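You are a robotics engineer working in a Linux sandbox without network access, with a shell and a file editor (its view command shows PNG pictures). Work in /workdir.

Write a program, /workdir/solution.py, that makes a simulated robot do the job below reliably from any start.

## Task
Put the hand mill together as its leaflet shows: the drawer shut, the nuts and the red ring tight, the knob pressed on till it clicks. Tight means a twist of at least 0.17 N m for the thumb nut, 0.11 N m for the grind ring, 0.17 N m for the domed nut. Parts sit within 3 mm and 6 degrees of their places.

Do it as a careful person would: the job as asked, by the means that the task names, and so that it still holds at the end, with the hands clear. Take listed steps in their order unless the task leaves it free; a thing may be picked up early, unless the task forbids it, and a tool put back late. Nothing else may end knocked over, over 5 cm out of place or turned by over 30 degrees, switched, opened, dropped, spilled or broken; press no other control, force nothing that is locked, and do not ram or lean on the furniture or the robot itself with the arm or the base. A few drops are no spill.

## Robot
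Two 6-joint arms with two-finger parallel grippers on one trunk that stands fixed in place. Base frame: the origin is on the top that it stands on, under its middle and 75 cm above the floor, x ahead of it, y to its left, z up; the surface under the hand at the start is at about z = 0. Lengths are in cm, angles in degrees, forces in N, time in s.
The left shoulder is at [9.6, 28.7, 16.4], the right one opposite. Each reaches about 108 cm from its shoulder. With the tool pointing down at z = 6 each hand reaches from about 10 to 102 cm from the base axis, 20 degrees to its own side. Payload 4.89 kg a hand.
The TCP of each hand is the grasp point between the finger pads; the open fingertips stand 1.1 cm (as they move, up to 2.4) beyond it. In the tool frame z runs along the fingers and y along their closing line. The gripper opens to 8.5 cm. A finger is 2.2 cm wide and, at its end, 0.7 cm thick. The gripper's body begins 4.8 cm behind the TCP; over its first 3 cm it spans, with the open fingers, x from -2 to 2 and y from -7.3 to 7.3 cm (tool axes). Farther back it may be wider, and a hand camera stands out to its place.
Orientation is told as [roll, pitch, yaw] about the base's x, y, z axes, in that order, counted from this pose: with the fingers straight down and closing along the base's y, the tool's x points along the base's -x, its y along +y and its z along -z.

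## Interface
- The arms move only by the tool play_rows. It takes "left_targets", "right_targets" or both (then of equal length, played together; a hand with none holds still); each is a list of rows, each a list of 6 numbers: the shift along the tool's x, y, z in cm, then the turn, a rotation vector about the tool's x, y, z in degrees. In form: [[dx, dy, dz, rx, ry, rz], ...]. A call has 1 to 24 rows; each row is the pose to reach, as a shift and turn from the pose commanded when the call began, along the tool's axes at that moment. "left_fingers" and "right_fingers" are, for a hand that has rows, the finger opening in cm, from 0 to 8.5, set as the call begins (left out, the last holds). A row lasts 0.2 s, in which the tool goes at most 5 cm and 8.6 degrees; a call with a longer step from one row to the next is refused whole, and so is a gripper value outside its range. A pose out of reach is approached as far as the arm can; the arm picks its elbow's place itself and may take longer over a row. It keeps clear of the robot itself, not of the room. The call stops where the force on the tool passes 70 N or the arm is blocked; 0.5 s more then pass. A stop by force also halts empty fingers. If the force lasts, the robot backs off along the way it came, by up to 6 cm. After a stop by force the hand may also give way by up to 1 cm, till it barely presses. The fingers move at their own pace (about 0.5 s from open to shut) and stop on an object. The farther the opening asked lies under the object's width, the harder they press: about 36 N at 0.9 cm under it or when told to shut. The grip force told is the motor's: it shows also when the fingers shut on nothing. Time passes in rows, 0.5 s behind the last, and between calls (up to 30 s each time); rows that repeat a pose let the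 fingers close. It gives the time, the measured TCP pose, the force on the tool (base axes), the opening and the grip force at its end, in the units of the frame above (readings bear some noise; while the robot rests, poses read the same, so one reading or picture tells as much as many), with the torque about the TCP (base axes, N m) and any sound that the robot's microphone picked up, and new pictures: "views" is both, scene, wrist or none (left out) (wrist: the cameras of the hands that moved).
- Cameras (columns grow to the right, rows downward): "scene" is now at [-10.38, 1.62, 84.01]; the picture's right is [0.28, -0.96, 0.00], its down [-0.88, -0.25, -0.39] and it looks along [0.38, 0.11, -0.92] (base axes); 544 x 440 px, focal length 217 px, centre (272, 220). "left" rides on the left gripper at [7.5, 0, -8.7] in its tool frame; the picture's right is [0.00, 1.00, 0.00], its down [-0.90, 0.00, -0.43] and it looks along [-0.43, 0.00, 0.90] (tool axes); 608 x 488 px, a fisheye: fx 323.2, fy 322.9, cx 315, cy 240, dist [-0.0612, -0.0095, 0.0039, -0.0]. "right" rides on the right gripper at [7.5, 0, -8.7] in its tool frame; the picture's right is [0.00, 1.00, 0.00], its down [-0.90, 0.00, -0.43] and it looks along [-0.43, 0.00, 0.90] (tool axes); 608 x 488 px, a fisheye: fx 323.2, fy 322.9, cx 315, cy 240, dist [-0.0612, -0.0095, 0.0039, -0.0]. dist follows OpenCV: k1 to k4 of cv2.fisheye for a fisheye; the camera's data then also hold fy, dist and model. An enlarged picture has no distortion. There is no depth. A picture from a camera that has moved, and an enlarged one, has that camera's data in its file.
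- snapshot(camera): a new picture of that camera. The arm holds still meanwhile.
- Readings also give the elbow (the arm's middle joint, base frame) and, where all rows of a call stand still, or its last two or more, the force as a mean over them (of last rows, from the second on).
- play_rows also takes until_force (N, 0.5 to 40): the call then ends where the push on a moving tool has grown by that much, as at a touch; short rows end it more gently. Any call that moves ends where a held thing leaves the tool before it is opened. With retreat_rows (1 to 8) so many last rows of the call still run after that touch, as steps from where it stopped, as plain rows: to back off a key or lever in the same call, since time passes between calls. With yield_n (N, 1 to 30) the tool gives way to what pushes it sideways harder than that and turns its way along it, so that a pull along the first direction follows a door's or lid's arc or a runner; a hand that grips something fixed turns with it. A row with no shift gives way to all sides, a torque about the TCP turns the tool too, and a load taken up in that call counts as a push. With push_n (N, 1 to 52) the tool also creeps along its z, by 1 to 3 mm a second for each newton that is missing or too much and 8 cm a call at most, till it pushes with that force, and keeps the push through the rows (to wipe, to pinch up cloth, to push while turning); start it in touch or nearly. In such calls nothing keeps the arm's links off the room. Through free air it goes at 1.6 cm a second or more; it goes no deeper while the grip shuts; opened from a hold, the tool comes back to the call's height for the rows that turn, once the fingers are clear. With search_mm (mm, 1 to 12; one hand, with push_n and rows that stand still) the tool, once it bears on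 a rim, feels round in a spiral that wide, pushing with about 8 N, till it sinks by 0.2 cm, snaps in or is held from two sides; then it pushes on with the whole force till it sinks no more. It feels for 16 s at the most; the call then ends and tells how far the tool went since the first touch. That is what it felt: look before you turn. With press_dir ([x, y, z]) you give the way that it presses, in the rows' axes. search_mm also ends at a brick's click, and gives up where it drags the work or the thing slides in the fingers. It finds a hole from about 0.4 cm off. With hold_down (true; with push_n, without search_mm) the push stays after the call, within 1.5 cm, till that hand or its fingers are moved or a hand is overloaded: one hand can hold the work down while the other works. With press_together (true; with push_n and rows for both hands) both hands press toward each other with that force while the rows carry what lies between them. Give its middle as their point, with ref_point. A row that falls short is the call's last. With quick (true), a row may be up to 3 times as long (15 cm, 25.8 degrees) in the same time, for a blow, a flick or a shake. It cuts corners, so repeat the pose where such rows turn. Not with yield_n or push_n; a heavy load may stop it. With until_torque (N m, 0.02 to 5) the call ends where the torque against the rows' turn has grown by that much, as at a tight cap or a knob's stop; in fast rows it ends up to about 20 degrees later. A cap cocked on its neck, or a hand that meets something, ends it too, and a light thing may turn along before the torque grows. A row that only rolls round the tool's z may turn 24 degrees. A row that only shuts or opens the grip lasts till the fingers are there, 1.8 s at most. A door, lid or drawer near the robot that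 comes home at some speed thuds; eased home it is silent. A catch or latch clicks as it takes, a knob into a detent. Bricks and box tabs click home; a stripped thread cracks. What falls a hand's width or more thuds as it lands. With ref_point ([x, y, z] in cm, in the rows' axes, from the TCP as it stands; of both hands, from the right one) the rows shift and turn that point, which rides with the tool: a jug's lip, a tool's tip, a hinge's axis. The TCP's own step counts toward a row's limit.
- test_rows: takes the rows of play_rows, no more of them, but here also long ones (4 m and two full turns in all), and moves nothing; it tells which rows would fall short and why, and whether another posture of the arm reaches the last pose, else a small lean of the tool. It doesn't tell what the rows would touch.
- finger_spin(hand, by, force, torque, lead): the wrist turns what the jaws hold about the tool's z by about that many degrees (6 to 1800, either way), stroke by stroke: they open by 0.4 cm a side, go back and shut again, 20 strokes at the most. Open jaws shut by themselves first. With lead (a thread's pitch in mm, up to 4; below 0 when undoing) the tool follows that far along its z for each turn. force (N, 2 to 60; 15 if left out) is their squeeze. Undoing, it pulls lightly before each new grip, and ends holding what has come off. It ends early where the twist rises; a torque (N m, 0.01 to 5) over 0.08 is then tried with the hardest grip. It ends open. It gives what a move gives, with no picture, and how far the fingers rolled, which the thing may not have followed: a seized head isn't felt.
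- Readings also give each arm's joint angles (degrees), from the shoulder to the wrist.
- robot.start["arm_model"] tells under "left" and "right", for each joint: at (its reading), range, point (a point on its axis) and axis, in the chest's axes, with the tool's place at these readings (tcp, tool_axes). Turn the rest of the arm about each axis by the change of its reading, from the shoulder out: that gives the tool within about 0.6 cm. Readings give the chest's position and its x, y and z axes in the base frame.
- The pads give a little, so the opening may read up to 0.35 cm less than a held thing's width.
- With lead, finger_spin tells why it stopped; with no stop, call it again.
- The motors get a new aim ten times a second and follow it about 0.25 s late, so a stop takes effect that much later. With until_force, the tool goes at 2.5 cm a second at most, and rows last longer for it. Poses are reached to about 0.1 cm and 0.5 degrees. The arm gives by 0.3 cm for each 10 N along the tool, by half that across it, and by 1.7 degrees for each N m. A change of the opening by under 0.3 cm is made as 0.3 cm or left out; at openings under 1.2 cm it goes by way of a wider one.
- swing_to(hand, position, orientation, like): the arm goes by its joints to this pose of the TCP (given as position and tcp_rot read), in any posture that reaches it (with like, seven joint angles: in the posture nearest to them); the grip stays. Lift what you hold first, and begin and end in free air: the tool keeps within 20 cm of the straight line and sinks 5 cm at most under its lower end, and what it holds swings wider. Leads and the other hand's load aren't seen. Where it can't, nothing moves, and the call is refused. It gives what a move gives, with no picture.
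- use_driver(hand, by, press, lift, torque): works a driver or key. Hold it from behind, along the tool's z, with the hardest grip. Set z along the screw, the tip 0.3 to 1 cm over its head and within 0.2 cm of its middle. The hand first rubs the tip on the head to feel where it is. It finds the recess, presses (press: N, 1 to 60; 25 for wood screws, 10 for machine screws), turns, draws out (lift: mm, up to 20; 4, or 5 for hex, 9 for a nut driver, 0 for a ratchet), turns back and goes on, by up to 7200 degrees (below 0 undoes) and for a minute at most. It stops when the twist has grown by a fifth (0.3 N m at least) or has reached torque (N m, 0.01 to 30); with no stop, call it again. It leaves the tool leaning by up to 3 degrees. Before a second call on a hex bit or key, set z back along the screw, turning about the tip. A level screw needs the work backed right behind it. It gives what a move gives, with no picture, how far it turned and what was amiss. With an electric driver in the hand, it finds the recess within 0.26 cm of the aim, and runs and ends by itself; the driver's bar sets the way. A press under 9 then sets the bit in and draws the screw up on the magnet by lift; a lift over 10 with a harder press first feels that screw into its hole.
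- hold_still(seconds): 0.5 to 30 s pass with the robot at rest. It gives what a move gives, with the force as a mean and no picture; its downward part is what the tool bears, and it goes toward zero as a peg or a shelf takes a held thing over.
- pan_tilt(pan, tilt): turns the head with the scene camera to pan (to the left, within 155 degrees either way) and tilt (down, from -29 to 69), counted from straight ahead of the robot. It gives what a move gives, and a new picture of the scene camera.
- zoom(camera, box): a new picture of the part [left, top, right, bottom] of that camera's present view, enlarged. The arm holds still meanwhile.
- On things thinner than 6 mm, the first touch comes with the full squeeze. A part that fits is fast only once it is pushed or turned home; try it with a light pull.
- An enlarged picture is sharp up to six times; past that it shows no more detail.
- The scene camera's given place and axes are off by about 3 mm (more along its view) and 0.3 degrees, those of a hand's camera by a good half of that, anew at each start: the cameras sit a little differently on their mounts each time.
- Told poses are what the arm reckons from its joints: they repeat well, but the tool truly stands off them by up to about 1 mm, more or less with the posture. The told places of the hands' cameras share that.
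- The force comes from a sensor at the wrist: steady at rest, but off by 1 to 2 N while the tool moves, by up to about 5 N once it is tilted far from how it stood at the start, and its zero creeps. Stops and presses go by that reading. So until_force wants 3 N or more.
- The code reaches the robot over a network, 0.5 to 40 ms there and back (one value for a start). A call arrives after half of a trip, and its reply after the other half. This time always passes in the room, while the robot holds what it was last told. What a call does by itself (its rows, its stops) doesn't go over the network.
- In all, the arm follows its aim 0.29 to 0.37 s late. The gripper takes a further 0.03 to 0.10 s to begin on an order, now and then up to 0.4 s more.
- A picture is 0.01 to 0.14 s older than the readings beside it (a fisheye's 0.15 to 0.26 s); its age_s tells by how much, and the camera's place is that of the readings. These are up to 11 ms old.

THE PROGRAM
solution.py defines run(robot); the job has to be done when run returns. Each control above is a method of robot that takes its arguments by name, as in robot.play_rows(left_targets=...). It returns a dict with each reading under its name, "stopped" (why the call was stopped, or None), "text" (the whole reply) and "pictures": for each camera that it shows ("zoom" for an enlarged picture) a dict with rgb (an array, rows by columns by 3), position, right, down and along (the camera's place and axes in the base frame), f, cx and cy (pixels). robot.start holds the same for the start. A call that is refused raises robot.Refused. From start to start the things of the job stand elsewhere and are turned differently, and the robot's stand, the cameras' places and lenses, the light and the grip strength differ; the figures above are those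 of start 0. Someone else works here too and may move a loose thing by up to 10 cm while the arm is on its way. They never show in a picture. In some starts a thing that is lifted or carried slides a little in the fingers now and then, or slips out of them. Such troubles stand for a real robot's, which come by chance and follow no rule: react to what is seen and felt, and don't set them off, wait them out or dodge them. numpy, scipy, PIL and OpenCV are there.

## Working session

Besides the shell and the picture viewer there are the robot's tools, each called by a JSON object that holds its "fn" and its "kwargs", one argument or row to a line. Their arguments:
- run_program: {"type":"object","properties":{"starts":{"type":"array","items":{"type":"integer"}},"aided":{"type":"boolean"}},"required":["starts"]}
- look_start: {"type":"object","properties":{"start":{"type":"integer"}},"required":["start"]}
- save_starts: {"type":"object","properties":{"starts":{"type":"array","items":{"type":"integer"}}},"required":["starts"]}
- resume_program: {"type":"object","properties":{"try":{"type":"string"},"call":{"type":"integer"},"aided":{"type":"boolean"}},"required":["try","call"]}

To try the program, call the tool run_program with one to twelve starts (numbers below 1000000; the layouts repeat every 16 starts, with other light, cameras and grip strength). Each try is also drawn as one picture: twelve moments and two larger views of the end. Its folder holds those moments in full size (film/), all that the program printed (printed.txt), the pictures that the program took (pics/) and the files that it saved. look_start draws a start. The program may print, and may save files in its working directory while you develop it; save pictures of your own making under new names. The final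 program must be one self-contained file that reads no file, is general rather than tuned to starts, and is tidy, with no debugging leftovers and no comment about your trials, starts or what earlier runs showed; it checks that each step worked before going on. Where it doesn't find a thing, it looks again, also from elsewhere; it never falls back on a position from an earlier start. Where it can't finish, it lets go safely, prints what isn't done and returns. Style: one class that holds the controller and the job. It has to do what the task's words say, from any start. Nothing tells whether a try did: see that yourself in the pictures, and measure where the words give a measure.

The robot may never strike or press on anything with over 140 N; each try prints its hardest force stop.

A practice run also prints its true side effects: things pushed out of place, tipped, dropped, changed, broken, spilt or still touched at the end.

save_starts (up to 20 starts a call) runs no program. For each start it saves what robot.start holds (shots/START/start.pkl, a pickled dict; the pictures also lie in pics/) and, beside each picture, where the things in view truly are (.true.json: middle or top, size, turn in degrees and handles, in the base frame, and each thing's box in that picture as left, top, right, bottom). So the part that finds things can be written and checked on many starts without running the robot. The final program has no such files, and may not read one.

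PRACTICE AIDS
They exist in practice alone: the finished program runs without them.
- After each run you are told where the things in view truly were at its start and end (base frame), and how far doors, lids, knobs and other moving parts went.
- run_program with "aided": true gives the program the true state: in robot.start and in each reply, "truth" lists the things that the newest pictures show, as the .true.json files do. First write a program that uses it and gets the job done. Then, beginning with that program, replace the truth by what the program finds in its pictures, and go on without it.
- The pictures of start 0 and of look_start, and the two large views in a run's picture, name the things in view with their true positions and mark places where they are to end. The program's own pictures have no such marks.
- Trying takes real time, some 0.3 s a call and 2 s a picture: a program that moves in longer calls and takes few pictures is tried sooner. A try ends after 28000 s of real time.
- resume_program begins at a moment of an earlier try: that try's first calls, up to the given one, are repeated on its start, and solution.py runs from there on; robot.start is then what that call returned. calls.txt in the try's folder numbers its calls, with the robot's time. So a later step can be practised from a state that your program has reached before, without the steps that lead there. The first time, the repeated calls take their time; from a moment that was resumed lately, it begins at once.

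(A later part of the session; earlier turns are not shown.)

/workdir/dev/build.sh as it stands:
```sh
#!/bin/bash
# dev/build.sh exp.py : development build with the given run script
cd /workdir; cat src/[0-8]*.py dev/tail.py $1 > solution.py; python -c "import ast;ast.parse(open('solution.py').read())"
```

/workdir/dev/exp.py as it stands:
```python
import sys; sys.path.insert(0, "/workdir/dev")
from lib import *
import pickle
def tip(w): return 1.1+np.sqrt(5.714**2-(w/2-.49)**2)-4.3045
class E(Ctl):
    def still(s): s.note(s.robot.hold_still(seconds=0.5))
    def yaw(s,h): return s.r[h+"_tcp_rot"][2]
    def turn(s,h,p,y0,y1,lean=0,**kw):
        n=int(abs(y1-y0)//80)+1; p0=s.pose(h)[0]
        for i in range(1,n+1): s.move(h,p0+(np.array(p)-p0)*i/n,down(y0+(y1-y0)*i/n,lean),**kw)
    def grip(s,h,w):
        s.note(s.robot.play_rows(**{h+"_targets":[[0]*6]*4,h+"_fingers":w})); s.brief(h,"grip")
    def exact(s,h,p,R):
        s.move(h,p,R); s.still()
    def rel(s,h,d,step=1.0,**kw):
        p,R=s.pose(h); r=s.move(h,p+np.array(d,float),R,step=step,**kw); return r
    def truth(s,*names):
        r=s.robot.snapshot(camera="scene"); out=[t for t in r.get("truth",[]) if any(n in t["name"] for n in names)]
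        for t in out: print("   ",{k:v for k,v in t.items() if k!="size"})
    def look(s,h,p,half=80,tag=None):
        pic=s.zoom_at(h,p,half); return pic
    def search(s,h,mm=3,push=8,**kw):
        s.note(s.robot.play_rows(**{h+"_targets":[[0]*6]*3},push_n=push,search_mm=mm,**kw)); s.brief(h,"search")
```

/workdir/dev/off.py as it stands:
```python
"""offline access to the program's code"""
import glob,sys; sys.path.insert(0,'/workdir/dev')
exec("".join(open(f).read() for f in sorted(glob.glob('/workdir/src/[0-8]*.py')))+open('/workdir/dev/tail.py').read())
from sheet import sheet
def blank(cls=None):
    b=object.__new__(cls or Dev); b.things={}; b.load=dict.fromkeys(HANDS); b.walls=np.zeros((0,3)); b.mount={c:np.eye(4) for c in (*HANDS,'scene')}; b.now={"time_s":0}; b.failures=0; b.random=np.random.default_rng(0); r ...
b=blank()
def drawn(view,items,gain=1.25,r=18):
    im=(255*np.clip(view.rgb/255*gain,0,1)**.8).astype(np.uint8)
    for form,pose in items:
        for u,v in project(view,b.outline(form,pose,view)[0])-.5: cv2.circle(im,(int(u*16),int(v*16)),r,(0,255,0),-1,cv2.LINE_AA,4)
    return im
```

```bash
cd /workdir; cat src/60_job.py src/50_mount.py
```

```text
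    # ---------------------------------------------------------------- a place for the mill
    def blockers(self, poses):
        """For each loose part: whether it is in the way of the case at these poses, or of the drawer's lane."""
        moved, blockers = np.abs(poses - self.things["case"].pose).max((1, 2)) > 0, {}
        for name in filter(self.things.__contains__, CLARITY):
            thing = self.things[name]
            beside, before = bay_gaps(poses, carry(thing.pose, load_balls(thing.kind)[:, :3])).min(-1)
            blockers[name] = moved & (beside < 1.3) | (before < 1.0) & (name != "drawer")
        return blockers

    def case_spots(self):
        """Poses in which the case could be worked on, the handiest first; as a rule that is where it stands."""
        case = self.things["case"].pose
        poses = np.array([case, *(frame(place, (yaw_of(case) + yaw) * Z)
                                  for place in self.work_places(1.5) for yaw in range(0, 360, 15))])
        fixed = self.standing(["case", *CLARITY])
        beside, before = np.hstack([bay_gaps(part, fixed).min(-1) for part in np.array_split(poses, 50)])
        changes = np.linalg.norm((poses - case)[:, :2, [0, 3]], axis=1) @ (0.8, 1 / 30)
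        costs = (np.linalg.norm(poses[:, :2, 3] - (36, 8), axis=1) / 6 + changes + sum(self.blockers(poses).values())
                 - np.minimum(beside, 4) / 4 - np.minimum(before, 3) / 4)
        costs[0], beside[0] = -np.inf, np.inf
        shoulders = np.linalg.norm(poses[:, None, :2, 3] - BASES[:, :2], axis=-1).min(1)
        costs[(beside < 1.3) | (before < 0.7) | (shoulders < 26)] = np.inf
        while costs.min() < np.inf:
            best = costs.argmin()
            yield poses[best] if best else case
            costs[np.abs(poses - poses[best])[:, :2, [0, 3]].max(1) @ (8, 1) < 4.5] = np.inf

    def imagine(self, thing, plan):
        """Supposes that the plan, if there is one, has been carried out."""
        if plan:
            thing.pose = plan.put @ inverse(plan.grip.pose)
        return plan

    def hitches(self):
        """Goes through the job in thought, and names each step for which there would be no room."""
        if not (self.pushing_hand() and self.choose_crank_yaw()):
            yield from ("drawer", "dome")
        for name in filter(self.things.__contains__, ["drawer", *PLACES]):
            thing, planner = self.things[name], self.plan_drawer if name == "drawer" else self.plan_seat
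            if not planner(thing):
                if not (self.imagine(thing, self.plan_aside(thing)) and (tilt_of(thing.pose) > 5 or planner(thing))):
                    yield name
            thing.pose = self.bay @ (DRAWER_SHUT if name == "drawer" else self.seats(name)[0])
            if thing.kind in THREADS and not self.screwing_hands(name):
                yield name

    def rehearse(self, pose, most):
        """The moves that clear the way and bring the case to the pose, and how many hitches would remain."""
        real, self.things = self.things, {name: Record(**vars(thing)) for name, thing in self.things.items()}
        self.bay, case = pose, self.things["case"]
        moves = [(name, self.imagine(self.things[name], self.plan_aside(self.things[name])))
                 for name, blocks in self.blockers(pose[None]).items() if blocks[0]]
        if pose is not case.pose:
            moves.append(("case", self.imagine(case, self.plan(case, pose[None], 0))))
        hitches = list(itertools.islice(self.hitches(), most)) if all(plan for _, plan in moves) else [None] * most
        self.say("spot", show(pose), [(name, bool(plan)) for name, plan in moves], hitches[:3])
        self.things, self.bay = real, None
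        return moves, len(hitches)

    def make_room(self):
        """Finds a place for the mill with room for every step, and moves what has to be moved for that."""
        for name in ("drawer", *self.last_seen):
            self.located(name)
        best, fewest = None, 4
        for pose in itertools.islice(self.case_spots(), 14):
            moves, hitches = self.rehearse(pose, fewest)
            if hitches < fewest:
                best, fewest = moves, hitches
            if not fewest:
                break
        if best is None:
            raise RuntimeError("there is no room to work on the mill")
        for name, plan in best:
            self.shift(self.things[name], plan)
        self.bay = self.things["case"].pose
        if best:
            self.search_table()

    def regain_mill(self):
        """Finds the mill again after it has been moved."""
        views, case = self.overview(15, 66), self.things["case"]
        mill = {name: self.things.pop(name) for name in self.fitted()}
        poses = self.candidates("case", views, [self.last_seen["case"]], 14)
        self.things.update(mill)
        for pose in poses[:1]:
            self.move_case(frame(pose[:3, 3], (yaw_of(case.pose) + wrap(yaw_of(pose) - yaw_of(case.pose), 90)) * Z))
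        if not (views := self.look_round(carry(case.pose, case.form.corners), 31, ["case"])):
            raise RuntimeError("the mill cannot be seen")
        self.fit_case(views, 0)
        del self.last_seen["case"]

    # ---------------------------------------------------------------- the job
    def recover(self):
        """Backs both hands out of the work, and sets down what they still hold."""
        for hand in HANDS:
            thing, self.aim[hand] = self.load[hand], self.tool(hand)
            if thing:
                self.set_fingers(hand, 0)
            if thing and not self.holds(hand):
                self.let_go(hand)
                self.forget(thing)
            elif not thing and self.way_out[hand] is not None:
                self.set_fingers(hand, self.opening(hand) + 0.8)
            self.back_out(hand)
        for hand, thing in self.load.items():
            if thing:
                self.set_down(hand, thing.home)
                self.forget(thing)
        if "case" in self.last_seen:
            self.regain_mill()

    def attempt(self, step, *arguments):
        """Does a step, recovering from what goes wrong and trying again. Returns the last trouble if it never works."""
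        trouble = None
        for self.failures in range(7):
            try:
                if trouble:
                    self.recover()
                step(*arguments)
                return None
            except (RuntimeError, self.robot.Refused) as error:
                trouble = error
                print(f"trying again: {trouble}")
        return trouble

    def build(self):
        steps = [
            ("find the workplace", self.find_workplace),
            ("find the parts", self.search_table),
            ("make room", self.make_room),
            ("put the drawer in", self.insert_drawer),
            ("shut the drawer", self.shut_drawer),
            *((f"put the {name} in", self.put_on, name) for name in ("spindle", "cone", "burr", "hopper", "bridge")),
            *((f"screw the {name} tight", self.fasten, name) for name in ("first nut", "second nut", "ring")),
            *((f"put the {name} on", self.put_on, name) for name in ("spring", "collar")),
            ("put the crank on", self.fit_crank),
            ("screw the domed nut tight", self.fasten_dome),
            ("press the knob on", self.press_knob),
            ("set the crank along the bridge", self.turn_crank),
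            ("see that the drawer is shut", self.shut_drawer)]
        for number, (_, *step) in enumerate(steps):
            if self.skip(number, steps[number][0]): continue
            if trouble := self.attempt(*step):
                print(f"Stopped because {trouble}. Not done: {'; '.join(step[0] for step in steps[number:])}.")
                self.attempt(self.recover)
                break
        else:
            print("The hand mill is put together.")
        for hand in HANDS:
            self.attempt(self.park, hand)

    # ---------------------------------------------------------------- bringing parts to the mill
    def seats(self, name):
        """The poses, in the case's axes, in which the part may come to rest on the mill."""
        x, height, above, _ = PLACES[name]
        yaw = self.crank_yaw if name in ("crank", "knob") else 0
        return frame(turn=yaw * Z) @ frame((x, 0, height + above)) @ likenesses(kind_of(name))

    def plan_seat(self, thing, hands=HANDS):
        """A plan to take the part to its place on the mill, or None. Only the spindle is taken however it lies."""
        if tilt_of(thing.pose) > 5 and thing.name != "spindle":
            return None
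        steepest = 0 if thing.kind in (*THREADS, "knob") else 180
        goals = self.things["case"].pose @ self.seats(thing.name)
        return self.plan(thing, goals, steepest, hands) or self.plan(thing, goals)

    def find_mill(self, hand, near, key):
        """Looks at the mill from about this tool pose, so that the key point shows, and corrects the mill's pose."""
        case, load = self.things["case"], self.load[hand]
        marks = np.vstack([key + 0.7 * heading(np.arange(0, 360, 45)),
                           carry(case.pose, [(x, y, DECK) for x in (-6.4, 0, 6.4) for y in (-6.4, 0, 6.4)]),
                           carry(case.pose, [(x, 0, POST_TIP) for x in (-POST, POST)])])
        obstacles, other, best, lowest = self.obstacles(), self.body(OTHER[hand]), None, np.inf
        for up, back in itertools.product((0, 3, 6, 10, 15), range(-12, 13, 3)):
            pose = shifted(near, up * Z - back * unit(near[:3, 0] * [1, 1, 0]))
            view = Record(**{**vars(self.lens[hand]), "pose": pose @ HAND_CAMERA})
            view.balls = placed(pose, gripper_balls(round(self.opening(hand), 1))[:-8])
            seen = self.in_sight(view, marks, [(load.form, pose @ load.grip, 0.3)] if load else [])
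            cost = 3 * (1 - seen[:8].mean()) + 2 * (1 - seen[8:].mean()) + (up + abs(back)) / 25
            cost += self.over_mill(hand, pose) + self.whim() / 2
            if cost < lowest and self.room(hand, joints_for(hand, [pose]), self.opening(hand), obstacles,
                                           self.carried(hand), other)[0] > 0.8:
                best, lowest = pose, cost
        if best is None or not self.travel(hand, best, needed=False):
            if load or not self.look(marks, 28, hands=[hand]):
                raise RuntimeError(f"the {hand} hand gets to no place to see the mill from")
        self.fit_mill(self.picture(hand, marks))

    def fit_mill(self, view):
        """Corrects the poses of the mill and of the spindle in it by a picture."""
        case, screens = self.things["case"], self.screens("case")
        give, reaches = (0.5, 0.5, 0.03, 0.03, 0.03, 2), (0.9, 0.6, 0.35, 0.2, 0.12, 0.08, 0.06)
        pose, share = self.fit(case.form, flat(case.pose), [view], give, reaches, screens)
        if share < 0.45:
            poses = [flat(case.pose) @ frame(turn=yaw * Z) for yaw in range(-18, 19, 2)]
            screens = self.screens("case", *PLACES)
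            rough, = self.likeliest(case.form, poses, [view], screens, 0.12, grid_round((0, 0), 2.4, 0.2))
            moved = self.fit(case.form, rough, [view], give, reaches[2:], screens)
            pose, share = moved if moved[1] > max(share + 0.1, 0.4) else (pose, share)
        self.trace("mill", case, [view], pose, share)
        if share < 0.25:
            self.forget(case)
            raise RuntimeError("the mill is not where it was")
        self.move_case(pose)
        spindle = self.things.get("spindle")
        if spindle and spindle.fitted:
            pose, share = self.fit(spindle.form, spindle.pose, [view], (0.03, 0.03, 0.02, 1.5, 1.5, 0),
                                   (0.6, 0.4, 0.25, 0.15, 0.08, 0.06), self.screens("spindle"), about=0.5 * Z)
            self.trace("tip", spindle, [view], pose, share)
            if share > 0.3:
                spindle.pose = pose

    def find_crank(self, hand):
        """Looks which way the crank points."""
        crank, case = self.things["crank"], self.things["case"]
        view = self.picture(hand, carry(crank.pose, crank.form.corners))
        poses = [turned(crank.pose, yaw * Z, crank.pose[:3, 3]) for yaw in range(-20, 21)]
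        pose, = self.likeliest(crank.form, poses, [view], self.screens("crank"), 0.08)
        give, reaches = (0.05, 0.05, 0.05, 0.3, 0.5, 3), (0.3, 0.2, 0.1, 0.06)
        pose, share = self.fit(crank.form, pose, [view], give, reaches, self.screens("crank"))
        self.trace("crank", crank, [view], pose, share)
        if share < 0.25:
            raise RuntimeError("the crank is not where it was")
        crank.pose, self.crank_yaw = pose, wrap(yaw_of(pose) - yaw_of(case.pose))

    def settle(self, hand, goal):
        """Lowers the held part to the goal. Where it bears on a rim, it is stirred under a light push, then made
        to feel round for its hole. Returns how far it stays above the goal."""
        left = self.lower(hand, goal)
        for stir, search in ((0.12 * heading(np.arange(0, 720, 60)), {}), ([0 * Z], {"search_mm": 3})):
            if left > 0.28:
                start = self.aim[hand]
                self.play(hand, [*(shifted(start, by) for by in stir), start], push_n=8, **search,
                          press_dir=[float(v) for v in -start[2, :3]])
                self.brief(hand, "felt")
                drift = (self.aim[hand] - start)[:3, 3] * [1, 1, 0]
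                goal, self.way_out[hand] = shifted(goal, drift), self.way_out[hand] + drift
                left = self.lower(hand, goal)
        return left

    def bring(self, name, hands=HANDS):
        """Takes the part and lowers it onto its place on the mill. Returns the hand, which still holds it."""
        thing, plan = self.ready(name, functools.partial(self.plan_seat, hands=hands))
        case, (_, _, above, entry) = self.things["case"], PLACES[name]
        hand, seat = plan.hand, inverse(case.pose) @ plan.put @ inverse(plan.grip.pose)
        self.say("plan", name, hand, "lean", plan.grip.lean, "cost", plan.grip.cost, show(plan.take), show(plan.put))
        self.take(thing, plan)
        for _ in range(3):
            top = shifted(case.pose @ seat, (entry - seat[2, 3]) * Z)
            self.find_mill(hand, shifted(top, 2 * Z) @ inverse(thing.grip), top[:3, 3])
            self.check_hold(hand)
            goal = case.pose @ seat
            if name == "knob":
                self.find_crank(hand)
                goal[:2, 3] = carry(self.things["crank"].pose, (CRANK_ARM, 0, 2))[:2]
            top = shifted(goal, (entry + 0.4 - seat[2, 3]) * Z)
            if entry == SPINDLE_TIP:
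                top[:2, 3] = carry(self.things["spindle"].pose, 12.8 * Z)[:2]
            self.travel(hand, shifted(top, Z) @ inverse(thing.grip))
            self.glide(hand, top @ inverse(thing.grip), 0.5)
            left = self.settle(hand, goal)
            if -(0.9 if name == "knob" else 0.3 if thing.kind in THREADS else 0.3 + above) < left < 0.28:
                return hand
            self.back_out(hand)
        raise RuntimeError(f"the {name} does not go onto its place")

    def leave(self, hand, height):
        """Lets go of the part, which then sits at this height on the mill, and draws back."""
        thing = self.load[hand]
        self.let_go(hand)
        thing.pose, thing.fitted = flat(thing.pose, height), True
        self.back_out(hand)

    def sits(self, name, least):
        """Looks from up to three sides whether at least this share of the part's edges shows at its place
        on the mill, and notes the part there if so. The crank may droop and swing a little."""
        case, form, views = self.things["case"], SHAPES[kind_of(name)], []
        seat, above = self.seats(name)[0], PLACES[name][2]
        swings = itertools.product(range(-8, 9, 2), (0, 4, 8, 12)) if name == "crank" else [(0, 0)]
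        seats = [seat @ frame(turn=yaw * Z) @ frame(turn=droop * Y) for yaw, droop in swings]
        shifts = np.vstack([grid_round((0, 0), 0.25, 0.06) + up * Z for up in np.arange(-0.1 - above, 0.25, 0.1)])
        for _ in range(3):
            if not (view := self.look(carry(case.pose @ seat, form.corners), 22 + form.size, [name], views)):
                break
            views.append(view)
            self.fit_mill(self.picture(view.camera, carry(case.pose, case.form.corners)))
            pose, = self.likeliest(form, case.pose @ seats, [view], self.screens(name), 0.03, shifts)
            pose, share = self.fit(form, pose, [view], (0.05, 0.05, 0.05, 1, 1, 0), (0.08, 0.06), self.screens(name))
            self.trace("sits", new_thing(name, case.pose @ seat), [view], pose, share)
            if share > least:
                height = PLACES[name][1] + above * (kind_of(name) in THREADS)
                self.things.setdefault(name, new_thing(name, flat(pose, height))).fitted = True
                return True
        return False

    def put_on(self, name):
        """Puts the part on the mill unless it is there, and sees that it stays."""
        if not self.located(name).fitted:
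            self.leave(self.bring(name), PLACES[name][1])
            if not self.sits(name, 0.42):
                self.forget(self.things[name])
                raise RuntimeError(f"the {name} has not stayed in its place")

    # ---------------------------------------------------------------- the drawer
    def pusher(self, y):
        """The pose in which the corner of the shut fingers stands at this y before the case, at the drawer's knob."""
        case = self.things["case"].pose
        return hand_pose(carry(case, (0, y, FLOOR + 1.8)), yaw_of(case) + 90, -20) @ frame((1.05, 0, -2.3))

    def pushing_hand(self):
        """A hand that has room to push the drawer shut, or None."""
        for hand in sorted(HANDS, key=self.is_parked):
            joints = joints_for(hand, [self.pusher(y) for y in (-14, -11, -8)])
            if self.room(hand, joints, 0, self.obstacles(["drawer"]), None, self.parked[OTHER[hand]].balls).min() > 0.3:
                return hand
        return None

    def plan_drawer(self, drawer):
        """A plan to take the drawer and slide it into the case, or None."""
        case = self.things["case"].pose
        plan = self.plan(drawer, case @ frame((0, -5.2, FLOOR + 0.2))[None])
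        if plan:
            joints = joints_for(plan.hand, [shifted(plan.put, -back * case[:3, 1]) for back in (3.4, 6.8)])
            other = self.parked[OTHER[plan.hand]].balls
            if self.room(plan.hand, joints, 0.4, self.obstacles(["drawer"]), None, other).min() > 0.3:
                return plan
        return None

    def insert_drawer(self):
        """Carries the drawer by a side wall as far into the case as the fingers allow."""
        drawer, plan = self.ready("drawer", self.plan_drawer)
        hand, case = plan.hand, self.things["case"]
        self.say("plan drawer", hand, "lean", plan.grip.lean, show(plan.take), show(plan.put))

        def at(y, up=0):
            return case.pose @ frame((0, y, FLOOR + 0.2 + up)) @ inverse(drawer.grip)
        self.take(drawer, plan)
        for _ in range(3):
            self.find_mill(hand, at(-12, 8), carry(case.pose, (0, -6.4, DECK)))
            self.travel(hand, at(-12))
            self.check_hold(hand)
            self.glide(hand, at(-12))
            for force in (4, 4.5, 5):
                self.glide(hand, at(-5.2), 0.3, until_force=force)
                self.brief(hand, "drawer in")
                if gap(self.tool(hand), at(-5.2))[0] < 0.4:
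                    self.fit_mill(self.picture(hand, carry(case.pose, case.form.corners)))
                if gap(self.tool(hand), at(-5.2))[0] < 0.4 and self.holds(hand):
                    self.let_go(hand, 1.2)
                    drawer.fitted = True
                    self.nudge(hand, 10 * Z, 2)
                    self.way_out[hand] = None
                    return
            self.back_out(hand)
        raise RuntimeError("the drawer does not go into the case")

    def drawer_gap(self, hand):
        """Looks how far the drawer stands out of its shut place."""
        drawer, case = self.things["drawer"], self.things["case"]
        self.find_mill(hand, shifted(self.pusher(-14), 6 * Z), carry(case.pose, (0, -6.4, 3)))
        poses = [case.pose @ DRAWER_SHUT @ frame(-out * Y) for out in np.arange(0, 6.5, 0.1)]
        view = self.picture(hand, carry(case.pose, [(x, y, z) for x in (-6, 6) for y in (-13, -5) for z in (0, 6)]))
        scores = [self.agreement(drawer.form, pose, [view], self.screens("drawer"), 0.05)[0] for pose in poses]
        self.trace("drawer gap", drawer, [view], poses[np.argmax(scores)], max(scores))
        drawer.pose = poses[np.argmax(scores)]
        return np.argmax(scores) * 0.1

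    def shut_drawer(self):
        """Pushes the drawer by its knob till it is seen to be shut."""
        hand = self.pushing_hand() or min(HANDS, key=lambda hand: self.is_parked(hand) + 3 * self.whim())
        self.park(OTHER[hand])
        for _ in range(3):
            out = self.drawer_gap(hand)
            if out < 0.15:
                return
            if self.pushing_hand() != hand:
                raise RuntimeError("there is no room to push the drawer")
            self.travel(hand, self.pusher(-8.5 - out), 0)
            self.glide(hand, self.pusher(-7.6), 0.3, until_force=8)
            self.glide(hand, self.pusher(-6.75), 0.1, until_force=8)
            self.brief(hand, "pushed")
            self.things["drawer"].pose = self.things["case"].pose @ DRAWER_SHUT
            self.back_out(hand)
        raise RuntimeError("the drawer does not shut")
```

```bash
cd /workdir; export OMP_NUM_THREADS=1 OPENBLAS_NUM_THREADS=1; (python dev/paper.py 48 64 2 > /tmp/p0.txt 2>&1 &) ; (python dev/paper.py 49 64 2 > /tmp/p1.txt 2>&1 &); sleep 560; cat /tmp/p0.txt /tmp/p1.txt | cut -c1-260
```

```text
48 0 102s 5 4 step 19 ['1x the second nut did not come up']
50 2 72s 3 4 step 19 []
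52 4 96s 10 8 step 19 []
54 6 63s 6 1 step 19 []
56 8 76s 1 1 step 19 []
58 10 77s 5 2 step 19 []
49 1 71s 5 3 step 19 []
51 3 81s 5 2 step 19 []
53 5 91s 5 3 step 19 []
55 7 58s 4 2 step 19 []
57 9 167s 5 3 step 19 []
```

```bash
cd /workdir; cat src/55_screw.py; sleep 240; cat /tmp/p0.txt /tmp/p1.txt | cut -c1-260
```

```text
    # ---------------------------------------------------------------- threads
    def roll(self, hand, degrees, step, fingers=None, wait=0, **options):
        """Turns the tool about its own axis, clockwise from above, after the fingers have had so many rows."""
        start, count = self.aim[hand], int(abs(degrees) / step) + 1
        turns = [start @ frame(turn=degrees * (k + 1) / count * Z) for k in range(count)]
        return self.play(hand, [start] * wait + turns, fingers, **options)

    def twist(self, hand):
        return self.now[hand + "_ft_torque"][2]

    def sweep(self, hand, name, other):
        """The widest stroke that the hand can make on a threaded part, with the other arm's balls where they are:
        the yaw at which it begins and its span; or None."""
        kind, yaws = kind_of(name), np.arange(0, 360, 10)
        place = carry(self.things["case"].pose, (PLACES[name][0], 0, PLACES[name][1] + 0.5 + fingertip(BANDS[kind][1])))
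        obstacles, free = self.obstacles([name, "crank"]), True
        for up in (2.5, 0):
            joints = joints_for(hand, [hand_pose(place + up * Z, yaw) for yaw in yaws])
            free &= self.room(hand, joints, BANDS[kind][1] + 0.8, obstacles, None, other) > 0.25
        for half in range(8, 2, -1):
            fits = np.all([np.roll(free, k) for k in range(-half, half + 1)], 0)
            if fits.any():
                return yaws[fits][np.abs(joints[fits, 5]).argmin()] + 10 * half, 20 * half
        return None

    def screw(self, hand, thing, start, span):
        """Runs a part that rests on its thread down to its seat, stroke by stroke, and tightens it."""
        (pitch, tight), (_, seat, above, _) = THREADS[thing.kind], PLACES[thing.name]
        width, height, turned_by = BANDS[thing.kind][1], thing.pose[2, 3], 0
        expected = max(height - seat, 0) / pitch * 360
        first = hand_pose(thing.pose[:3, 3] + (0.5 + fingertip(width)) * Z, start)
        self.travel(hand, shifted(first, 2.5 * Z), width + 0.8)
        self.glide(hand, first, 0.8)
        while turned_by < expected + 900:
            top = self.aim[hand]
            stopped = self.roll(hand, span, 9 if turned_by + span > expected - 200 else 23, 0, 3, until_torque=0.08)
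            if self.opening(hand) < width - 0.4:
                self.forget(thing)
                raise RuntimeError(f"the {thing.name} has left its thread")
            done = turn_of(inverse(top) @ self.aim[hand])[2]
            turned_by += done
            self.brief(hand, f"stroke {turned_by:.0f}")
            self.roll(hand, -done, 23, width + 0.8, 3 if stopped else 2)
            thing.pose[2, 3] = max(height - turned_by / 360 * pitch, seat)
            if stopped and (felt := self.tighten(hand, width, span, tight)):
                self.say("tight", thing.name, turned_by / 360, felt)
                if turned_by < expected - 540:
                    self.undo(hand, thing, span, turned_by + 360)
                    raise RuntimeError(f"the {thing.name} has jammed on its thread")
                thing.pose[2, 3] = seat
                self.back_out(hand)
                return
            if height - thing.pose[2, 3] - (first[2, 3] - self.aim[hand][2, 3]) > 0.1:
                self.glide(hand, shifted(first, (thing.pose[2, 3] - height) * Z))
        thing.fitted, thing.pose[2, 3] = False, seat + above
        raise RuntimeError(f"the {thing.name} does not take its thread")

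    def tighten(self, hand, width, span, tight):
        """Turns on in small steps till the twist is well over what counts as tight, then opens and turns back.
        Returns the greatest twist felt if that was enough."""
        top, zero, felt = self.aim[hand], self.twist(hand), [0.0]
        self.set_fingers(hand, 0)
        while 4 * len(felt) < min(span, 64) and max(felt) < tight + 0.07 and (len(felt) < 7 or max(felt) > 0.05):
            self.roll(hand, 4, 5)
            felt.append(self.twist(hand) - zero)
        self.say("felt", np.array(felt), zero)
        self.roll(hand, -turn_of(inverse(top) @ self.aim[hand])[2], 23, width + 0.8, 4)
        return max(felt) if max(felt) > tight + 0.025 else None

    def undo(self, hand, thing, span, degrees):
        """Unscrews a part, which then lies loose on its thread."""
        for _ in range(int(degrees / span) + 1):
            self.roll(hand, span, 23, BANDS[thing.kind][1] + 0.8, 2)
            self.roll(hand, -span, 12, 0, 3)
        thing.fitted, thing.pose[2, 3] = False, sum(PLACES[thing.name][1:3])

    def start_thread(self, name, hands):
        """Sets the part on its thread unless it is there, and has one of these hands see where it sits."""
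        case, (x, seat, above, entry) = self.things["case"], PLACES[name]
        if not self.located(name).fitted:
            hand = self.bring(name, hands)
            self.leave(hand, seat + above)
            if hand in hands:
                return hand
        hand, thing = hands[0], self.things[name]
        self.park(OTHER[hand])
        start, span = self.sweep(hand, name, self.body(OTHER[hand]))
        tip = carry(case.pose, (x, 0, entry))
        self.find_mill(hand, hand_pose(tip + 5 * Z, start - span / 2), tip)
        thing.pose = case.pose @ frame((x, 0, thing.pose[2, 3]))
        return hand

    def screwing_hands(self, name):
        return [hand for hand in HANDS if self.sweep(hand, name, self.parked[OTHER[hand]].balls)]

    def fasten(self, name):
        """Puts a thumb nut or the ring on and screws it tight."""
        hands = self.screwing_hands(name)
        if not hands:
            raise RuntimeError(f"there is no room to turn the {name}")
        hand = self.start_thread(name, hands)
        self.screw(hand, self.things[name], *self.sweep(hand, name, self.parked[OTHER[hand]].balls))

    # ---------------------------------------------------------------- the crank, its nut and its knob
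    def cages(self, crank_yaw):
        """The ways for one hand to keep the crank from turning, its fingers on both sides of the crank's end,
        while the other turns the domed nut; the roomiest first."""
        case, obstacles, ways = self.things["case"].pose, self.obstacles(["crank", "dome"]), []
        yaw = yaw_of(case) + crank_yaw
        end = carry(case, PLACES["crank"][1] * Z) + 7.6 * heading(yaw)
        for hand, lean in itertools.product(HANDS, (-60, 60, -45, -75, 75, 90, -90)):
            pose = hand_pose(end, yaw + 180 * (lean < 0), lean) @ frame((1.0 - fingertip(2.6)) * Z)
            joints = joints_for(OTHER[hand], [pose, pose @ frame(-5 * Z)])
            if self.room(OTHER[hand], joints, 2.6, obstacles).min() > 0.8 and strain(joints).max() < 1.2:
                arm = np.vstack([placed(pose, gripper_balls(2.6)), arm_at(OTHER[hand], joints[0])[1]])
                if stroke := self.sweep(hand, "dome", arm):
                    cost = strain(joints[0]) + (160 - stroke[1]) / 60 + abs(abs(lean) - 60) / 60 + self.whim()
                    ways.append(Record(hand=hand, pose=pose, stroke=stroke, cost=cost))
        return sorted(ways, key=lambda way: way.cost)

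    def choose_crank_yaw(self):
        """Picks a direction for the crank in which it can be held; over a corner of the case if possible,
        so that the push on the knob does not tip the mill. Returns whether there is one."""
        options = [(way.cost + abs(yaw) / 180 + 1.5 * (yaw % 90 == 0), yaw)
                   for yaw in range(-135, 181, 45) for way in self.cages(yaw)[:1]]
        self.crank_yaw = min(options, default=(0, 0))[1]
        return bool(options)

    def square_spindle(self):
        """Turns the spindle's square to suit the crank, by shutting the fingers on it. Where they meet
        its corners, they try from another side."""
        case = self.things["case"]
        for hand in sorted(HANDS, key=self.is_parked):
            place = carry(case.pose, (PLACES["spindle"][1] + 11.05 + fingertip(0.7)) * Z)
            poses = np.array([hand_pose(place, yaw_of(case.pose) + self.crank_yaw + yaw) for yaw in range(0, 360, 90)])
            pose, _ = self.station(hand, poses, 0.7, 2.0, self.obstacles(["collar"]), self.obstacles(PLACES), np.inf)
            if pose is not None:
                self.park(OTHER[hand])
                pose = inverse(case.pose) @ pose
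                self.find_mill(hand, shifted(case.pose @ pose, 5 * Z), carry(case.pose, SPINDLE_TIP * Z))
                self.travel(hand, shifted(case.pose @ pose, 3 * Z), 2.0)
                self.glide(hand, case.pose @ pose, 1.0)
                for turn in (0, 30, -30, 45):
                    self.roll(hand, turn, 15)
                    self.roll(hand, -turn, 8, 0.45, 5)
                    flats = 0.62 < self.opening(hand) < 0.78
                    self.brief(hand, "square")
                    self.set_fingers(hand, 2.0)
                    if flats:
                        self.back_out(hand)
                        return
        raise RuntimeError("the spindle's square cannot be set")

    def fit_crank(self):
        if not self.located("crank").fitted:
            self.choose_crank_yaw()
            self.say("crank yaw", self.crank_yaw)
            self.square_spindle()
            self.put_on("crank")

    def fasten_dome(self):
        """Screws the domed nut tight while the other hand keeps the crank from turning."""
        ways = self.cages(self.crank_yaw)
        if not ways:
            raise RuntimeError("there is no room to hold the crank")
        hand = self.start_thread("dome", [ways[0].hand])
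        holder, dome = OTHER[hand], self.things["dome"]
        self.find_crank(hand)
        self.park(hand)
        for way in self.cages(self.crank_yaw):
            if way.hand == hand and self.travel(holder, way.pose @ frame(-5 * Z), 2.6, needed=False):
                if self.glide(holder, way.pose, 1.0, until_force=8):
                    raise RuntimeError("the fingers met the crank")
                self.screw(hand, dome, *way.stroke)
                self.park(hand)
                self.back_out(holder)
                self.park(holder)
                return
        raise RuntimeError("the other hand does not get to the crank")

    def press_knob(self):
        """Sets the knob on the crank's pin and presses till it clicks."""
        hand = self.bring("knob")
        self.heard, zero = "", self.force(hand)[2]
        for _ in range(25):
            self.nudge(hand, -0.12 * Z)
            self.brief(hand, "press")
            if self.heard or self.force(hand)[2] - zero > 32:
                break
        if not any(sound in self.heard for sound in ("snap", "click")):
            raise RuntimeError("the knob does not click")
        knob = self.load[hand]
        self.nudge(hand, (PLACES["knob"][1] - 0.5 - (self.tool(hand) @ knob.grip)[2, 3]) * Z, 0.2)
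        self.leave(hand, PLACES["knob"][1])

    def turn_crank(self):
        """Turns the crank by its knob to lie along the bridge, as the leaflet draws it."""
        case, crank, knob = (self.things[name] for name in ("case", "crank", "knob"))
        width, obstacles = BANDS["knob"][1] + 0.35, self.obstacles(["crank", "knob"])

        def arc(side):
            yaws = np.linspace(self.crank_yaw, -np.sign(self.crank_yaw) * 1.3, int(abs(self.crank_yaw) / 6) + 2)
            places = carry(case.pose, CRANK_ARM * heading(yaws) + (18.2 + fingertip(width)) * Z)
            return [hand_pose(place, yaw_of(case.pose) + yaw + side) for place, yaw in zip(places, yaws)]
        for hand, side in itertools.product(sorted(HANDS, key=self.is_parked), (0, 180)):
            joints = joints_for(hand, arc(side))
            room = self.room(hand, joints, width, obstacles, None, self.parked[OTHER[hand]].balls)
            if room.min() > 0.5 and np.ptp(joints[:, 5]) < 200:
                self.park(OTHER[hand])
                self.travel(hand, shifted(arc(side)[0], 3.5 * Z), width + 1.2)
                self.glide(hand, arc(side)[0], 0.8, until_force=8)
                self.set_fingers(hand, width)
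                self.play(hand, [*arc(side), arc(side)[-1]])
                self.set_fingers(hand, width + 1.2)
                self.nudge(hand, 5 * Z, 1.5)
                for thing in (crank, knob):
                    thing.pose = turned(thing.pose, -self.crank_yaw * Z, case.pose[:3, 3])
                self.crank_yaw, self.way_out[hand] = 0, None
                return

48 0 102s 5 4 step 19 ['1x the second nut did not come up']
50 2 72s 3 4 step 19 []
52 4 96s 10 8 step 19 []
54 6 63s 6 1 step 19 []
56 8 76s 1 1 step 19 []
58 10 77s 5 2 step 19 []
60 12 141s 4 3 step 19 []
62 14 104s 5 2 step 19 []
49 1 71s 5 3 step 19 []
51 3 81s 5 2 step 19 []
53 5 91s 5 3 step 19 []
55 7 58s 4 2 step 19 []
57 9 167s 5 3 step 19 []
59 11 90s 1 2 step 6 ['6x there is no way to take the cone', '1x Stopped because there is no way to take the cone. Not done: put the cone in; put the burr ']
61 13 97s 4 4 step 19 []
63 15 61s 3 2 step 19 []
```

```bash
cd /workdir; grep -v "^   MOCK" /tmp/paper/59.txt | cut -c1-170 | tail -24; cat dev/dead.py; python dev/dead.py plot 59 2>&1 | tail
```

```text
#2 4s/475 STEP 2 make room
#2 4s/489 spot [32.73 12.50 0.00 y-96.7 t0.0] [('hopper', True), ('case', True)] []
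#2 4s/489 shift hopper right 0 [29.80 13.80 3.78 y-120.0 t180.0] [38.73 24.50 3.78 y-120.0 t180.0]
#3 10s/489 MOVED hopper [31.82 13.45 0.00 y37.3 t0.0]
trying again: (moved)
#15 41s/507 spot [32.73 12.50 0.00 y-96.7 t0.0] [('hopper', True), ('case', True)] []
#15 41s/507 shift hopper right 0 [31.82 13.45 3.78 y-135.0 t180.0] [38.73 24.50 3.78 y-120.0 t180.0]
#27 67s/508 shift case right 0 [9.80 8.71 11.41 y-81.7 t180.0] [33.35 17.76 11.41 y173.3 t180.0]
#38 92s/509 STEP 3 put the drawer in
#38 92s/510 plan drawer left lean 0 [-4.87 16.02 4.85 y95.0 t180.0] [24.28 9.15 6.03 y173.3 t180.0]
#50 125s/510 STEP 4 shut the drawer
#56 139s/511 STEP 5 put the spindle in
#56 139s/511 plan spindle left lean 0 cost 0.0 [30.30 -19.50 10.91 y165.0 t180.0] [32.74 12.50 15.91 y-171.7 t180.0]
#70 162s/513 STEP 6 put the cone in
#70 162s/514 plan cone left lean 30 cost 1.525 [26.46 2.78 2.80 y120.0 t150.0] [33.45 12.41 9.90 y173.3 t150.0]
#76 176s/515 DROP cone [52.96 7.68 0.00 y8.7 t0.0]
trying again: the left hand did not arrive: (dropped)
trying again: there is no way to take the cone
trying again: there is no way to take the cone
trying again: there is no way to take the cone
trying again: there is no way to take the cone
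trying again: there is no way to take the cone
trying again: there is no way to take the cone
Stopped because there is no way to take the cone. Not done: put the cone in; put the burr in; put the hopper in; put the bridge in; screw the first nut tight; screw the s
exec(open('/workdir/dev/paper.py').read().replace("__name__=='__main__'","False"))
import re
def dead(seed):
    L=open(f'/tmp/paper/{seed}.txt').read(); step=int(re.findall(r'STEP (\d+)',L)[-1]); name=re.findall(r'no way to (?:take|bring) the (.*?)(?: to the mill)?\. Not',L)[-1]
    b=revive_paper(seed,step); part=L[L.rindex('STEP'):]
    ev=re.findall(r'(MOVED|DROP) '+name+r' \[(\S+) (\S+) (\S+) y(\S+) t(\S+)\]',part)
    if ev:
        k,x,y,z,yaw,t=ev[-1]; kind=kind_of(name); x,y,z,yaw,t=map(float,(x,y,z,yaw,t))
        P=min((frame((x,y,z),yaw*Z)@frame(turn=tt) for tt in tilts_of(kind)),key=lambda P:abs(tilt_of(P)-t))
        b.world[name]=P; b.things[name].pose=tidied(kind,P); b.fence(); b.moved.add(name); b.dropped.add(name)
    return b,name,step,ev
def plot(b,name):
    im=np.full((360,480,3),255,np.uint8); f=lambda p:(int(330-p[1]*4.5),int(330-p[0]*4.5))
    for p in b.walls[b.walls[:,2]<13]: cv2.circle(im,f(p),1,(200,200,200),-1)
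    for p in np.vstack([BASES[[0,4]],MAST[:1]]): cv2.circle(im,f(p),int(p[3]*4.5),(90,90,90),1)
    for n,t in sorted(b.things.items(),key=lambda o:o[0]!='board'):
        C=carry(t.pose,t.form.cloud); C=C[C[:,2]<9] if n=='leaflet' else C
        for p in C: cv2.circle(im,f(p),1,(0,0,255) if n==name else (150,200,230) if n=='board' else (160,90,0),-1)
    return im
if __name__=='__main__' and sys.argv[1:2]==['plot']:
    ims=[]
    for seed in map(int,sys.argv[2:]):
        b,name,step,ev=dead(seed); print(seed,name,ev); im=plot(b,name); cv2.putText(im,f'{seed} {name}',(5,20),0,.6,(0,0,0)); ims.append(im)
    while len(ims)%3: ims.append(ims[0]*0)
    cv2.imwrite('/workdir/pics/a.png',np.vstack([np.hstack(ims[k:k+3]) for k in range(0,len(ims),3)]))
59 cone [('DROP', '52.96', '7.68', '0.00', '8.7', '0.0')]
```

```bash
cd /workdir; cat dev/e8.py; dev/build.sh dev/e8.py; rm -rf /tmp/src_059; cp -r src /tmp/src_059
```

```text
def run(robot): logged(Dev(robot))
```

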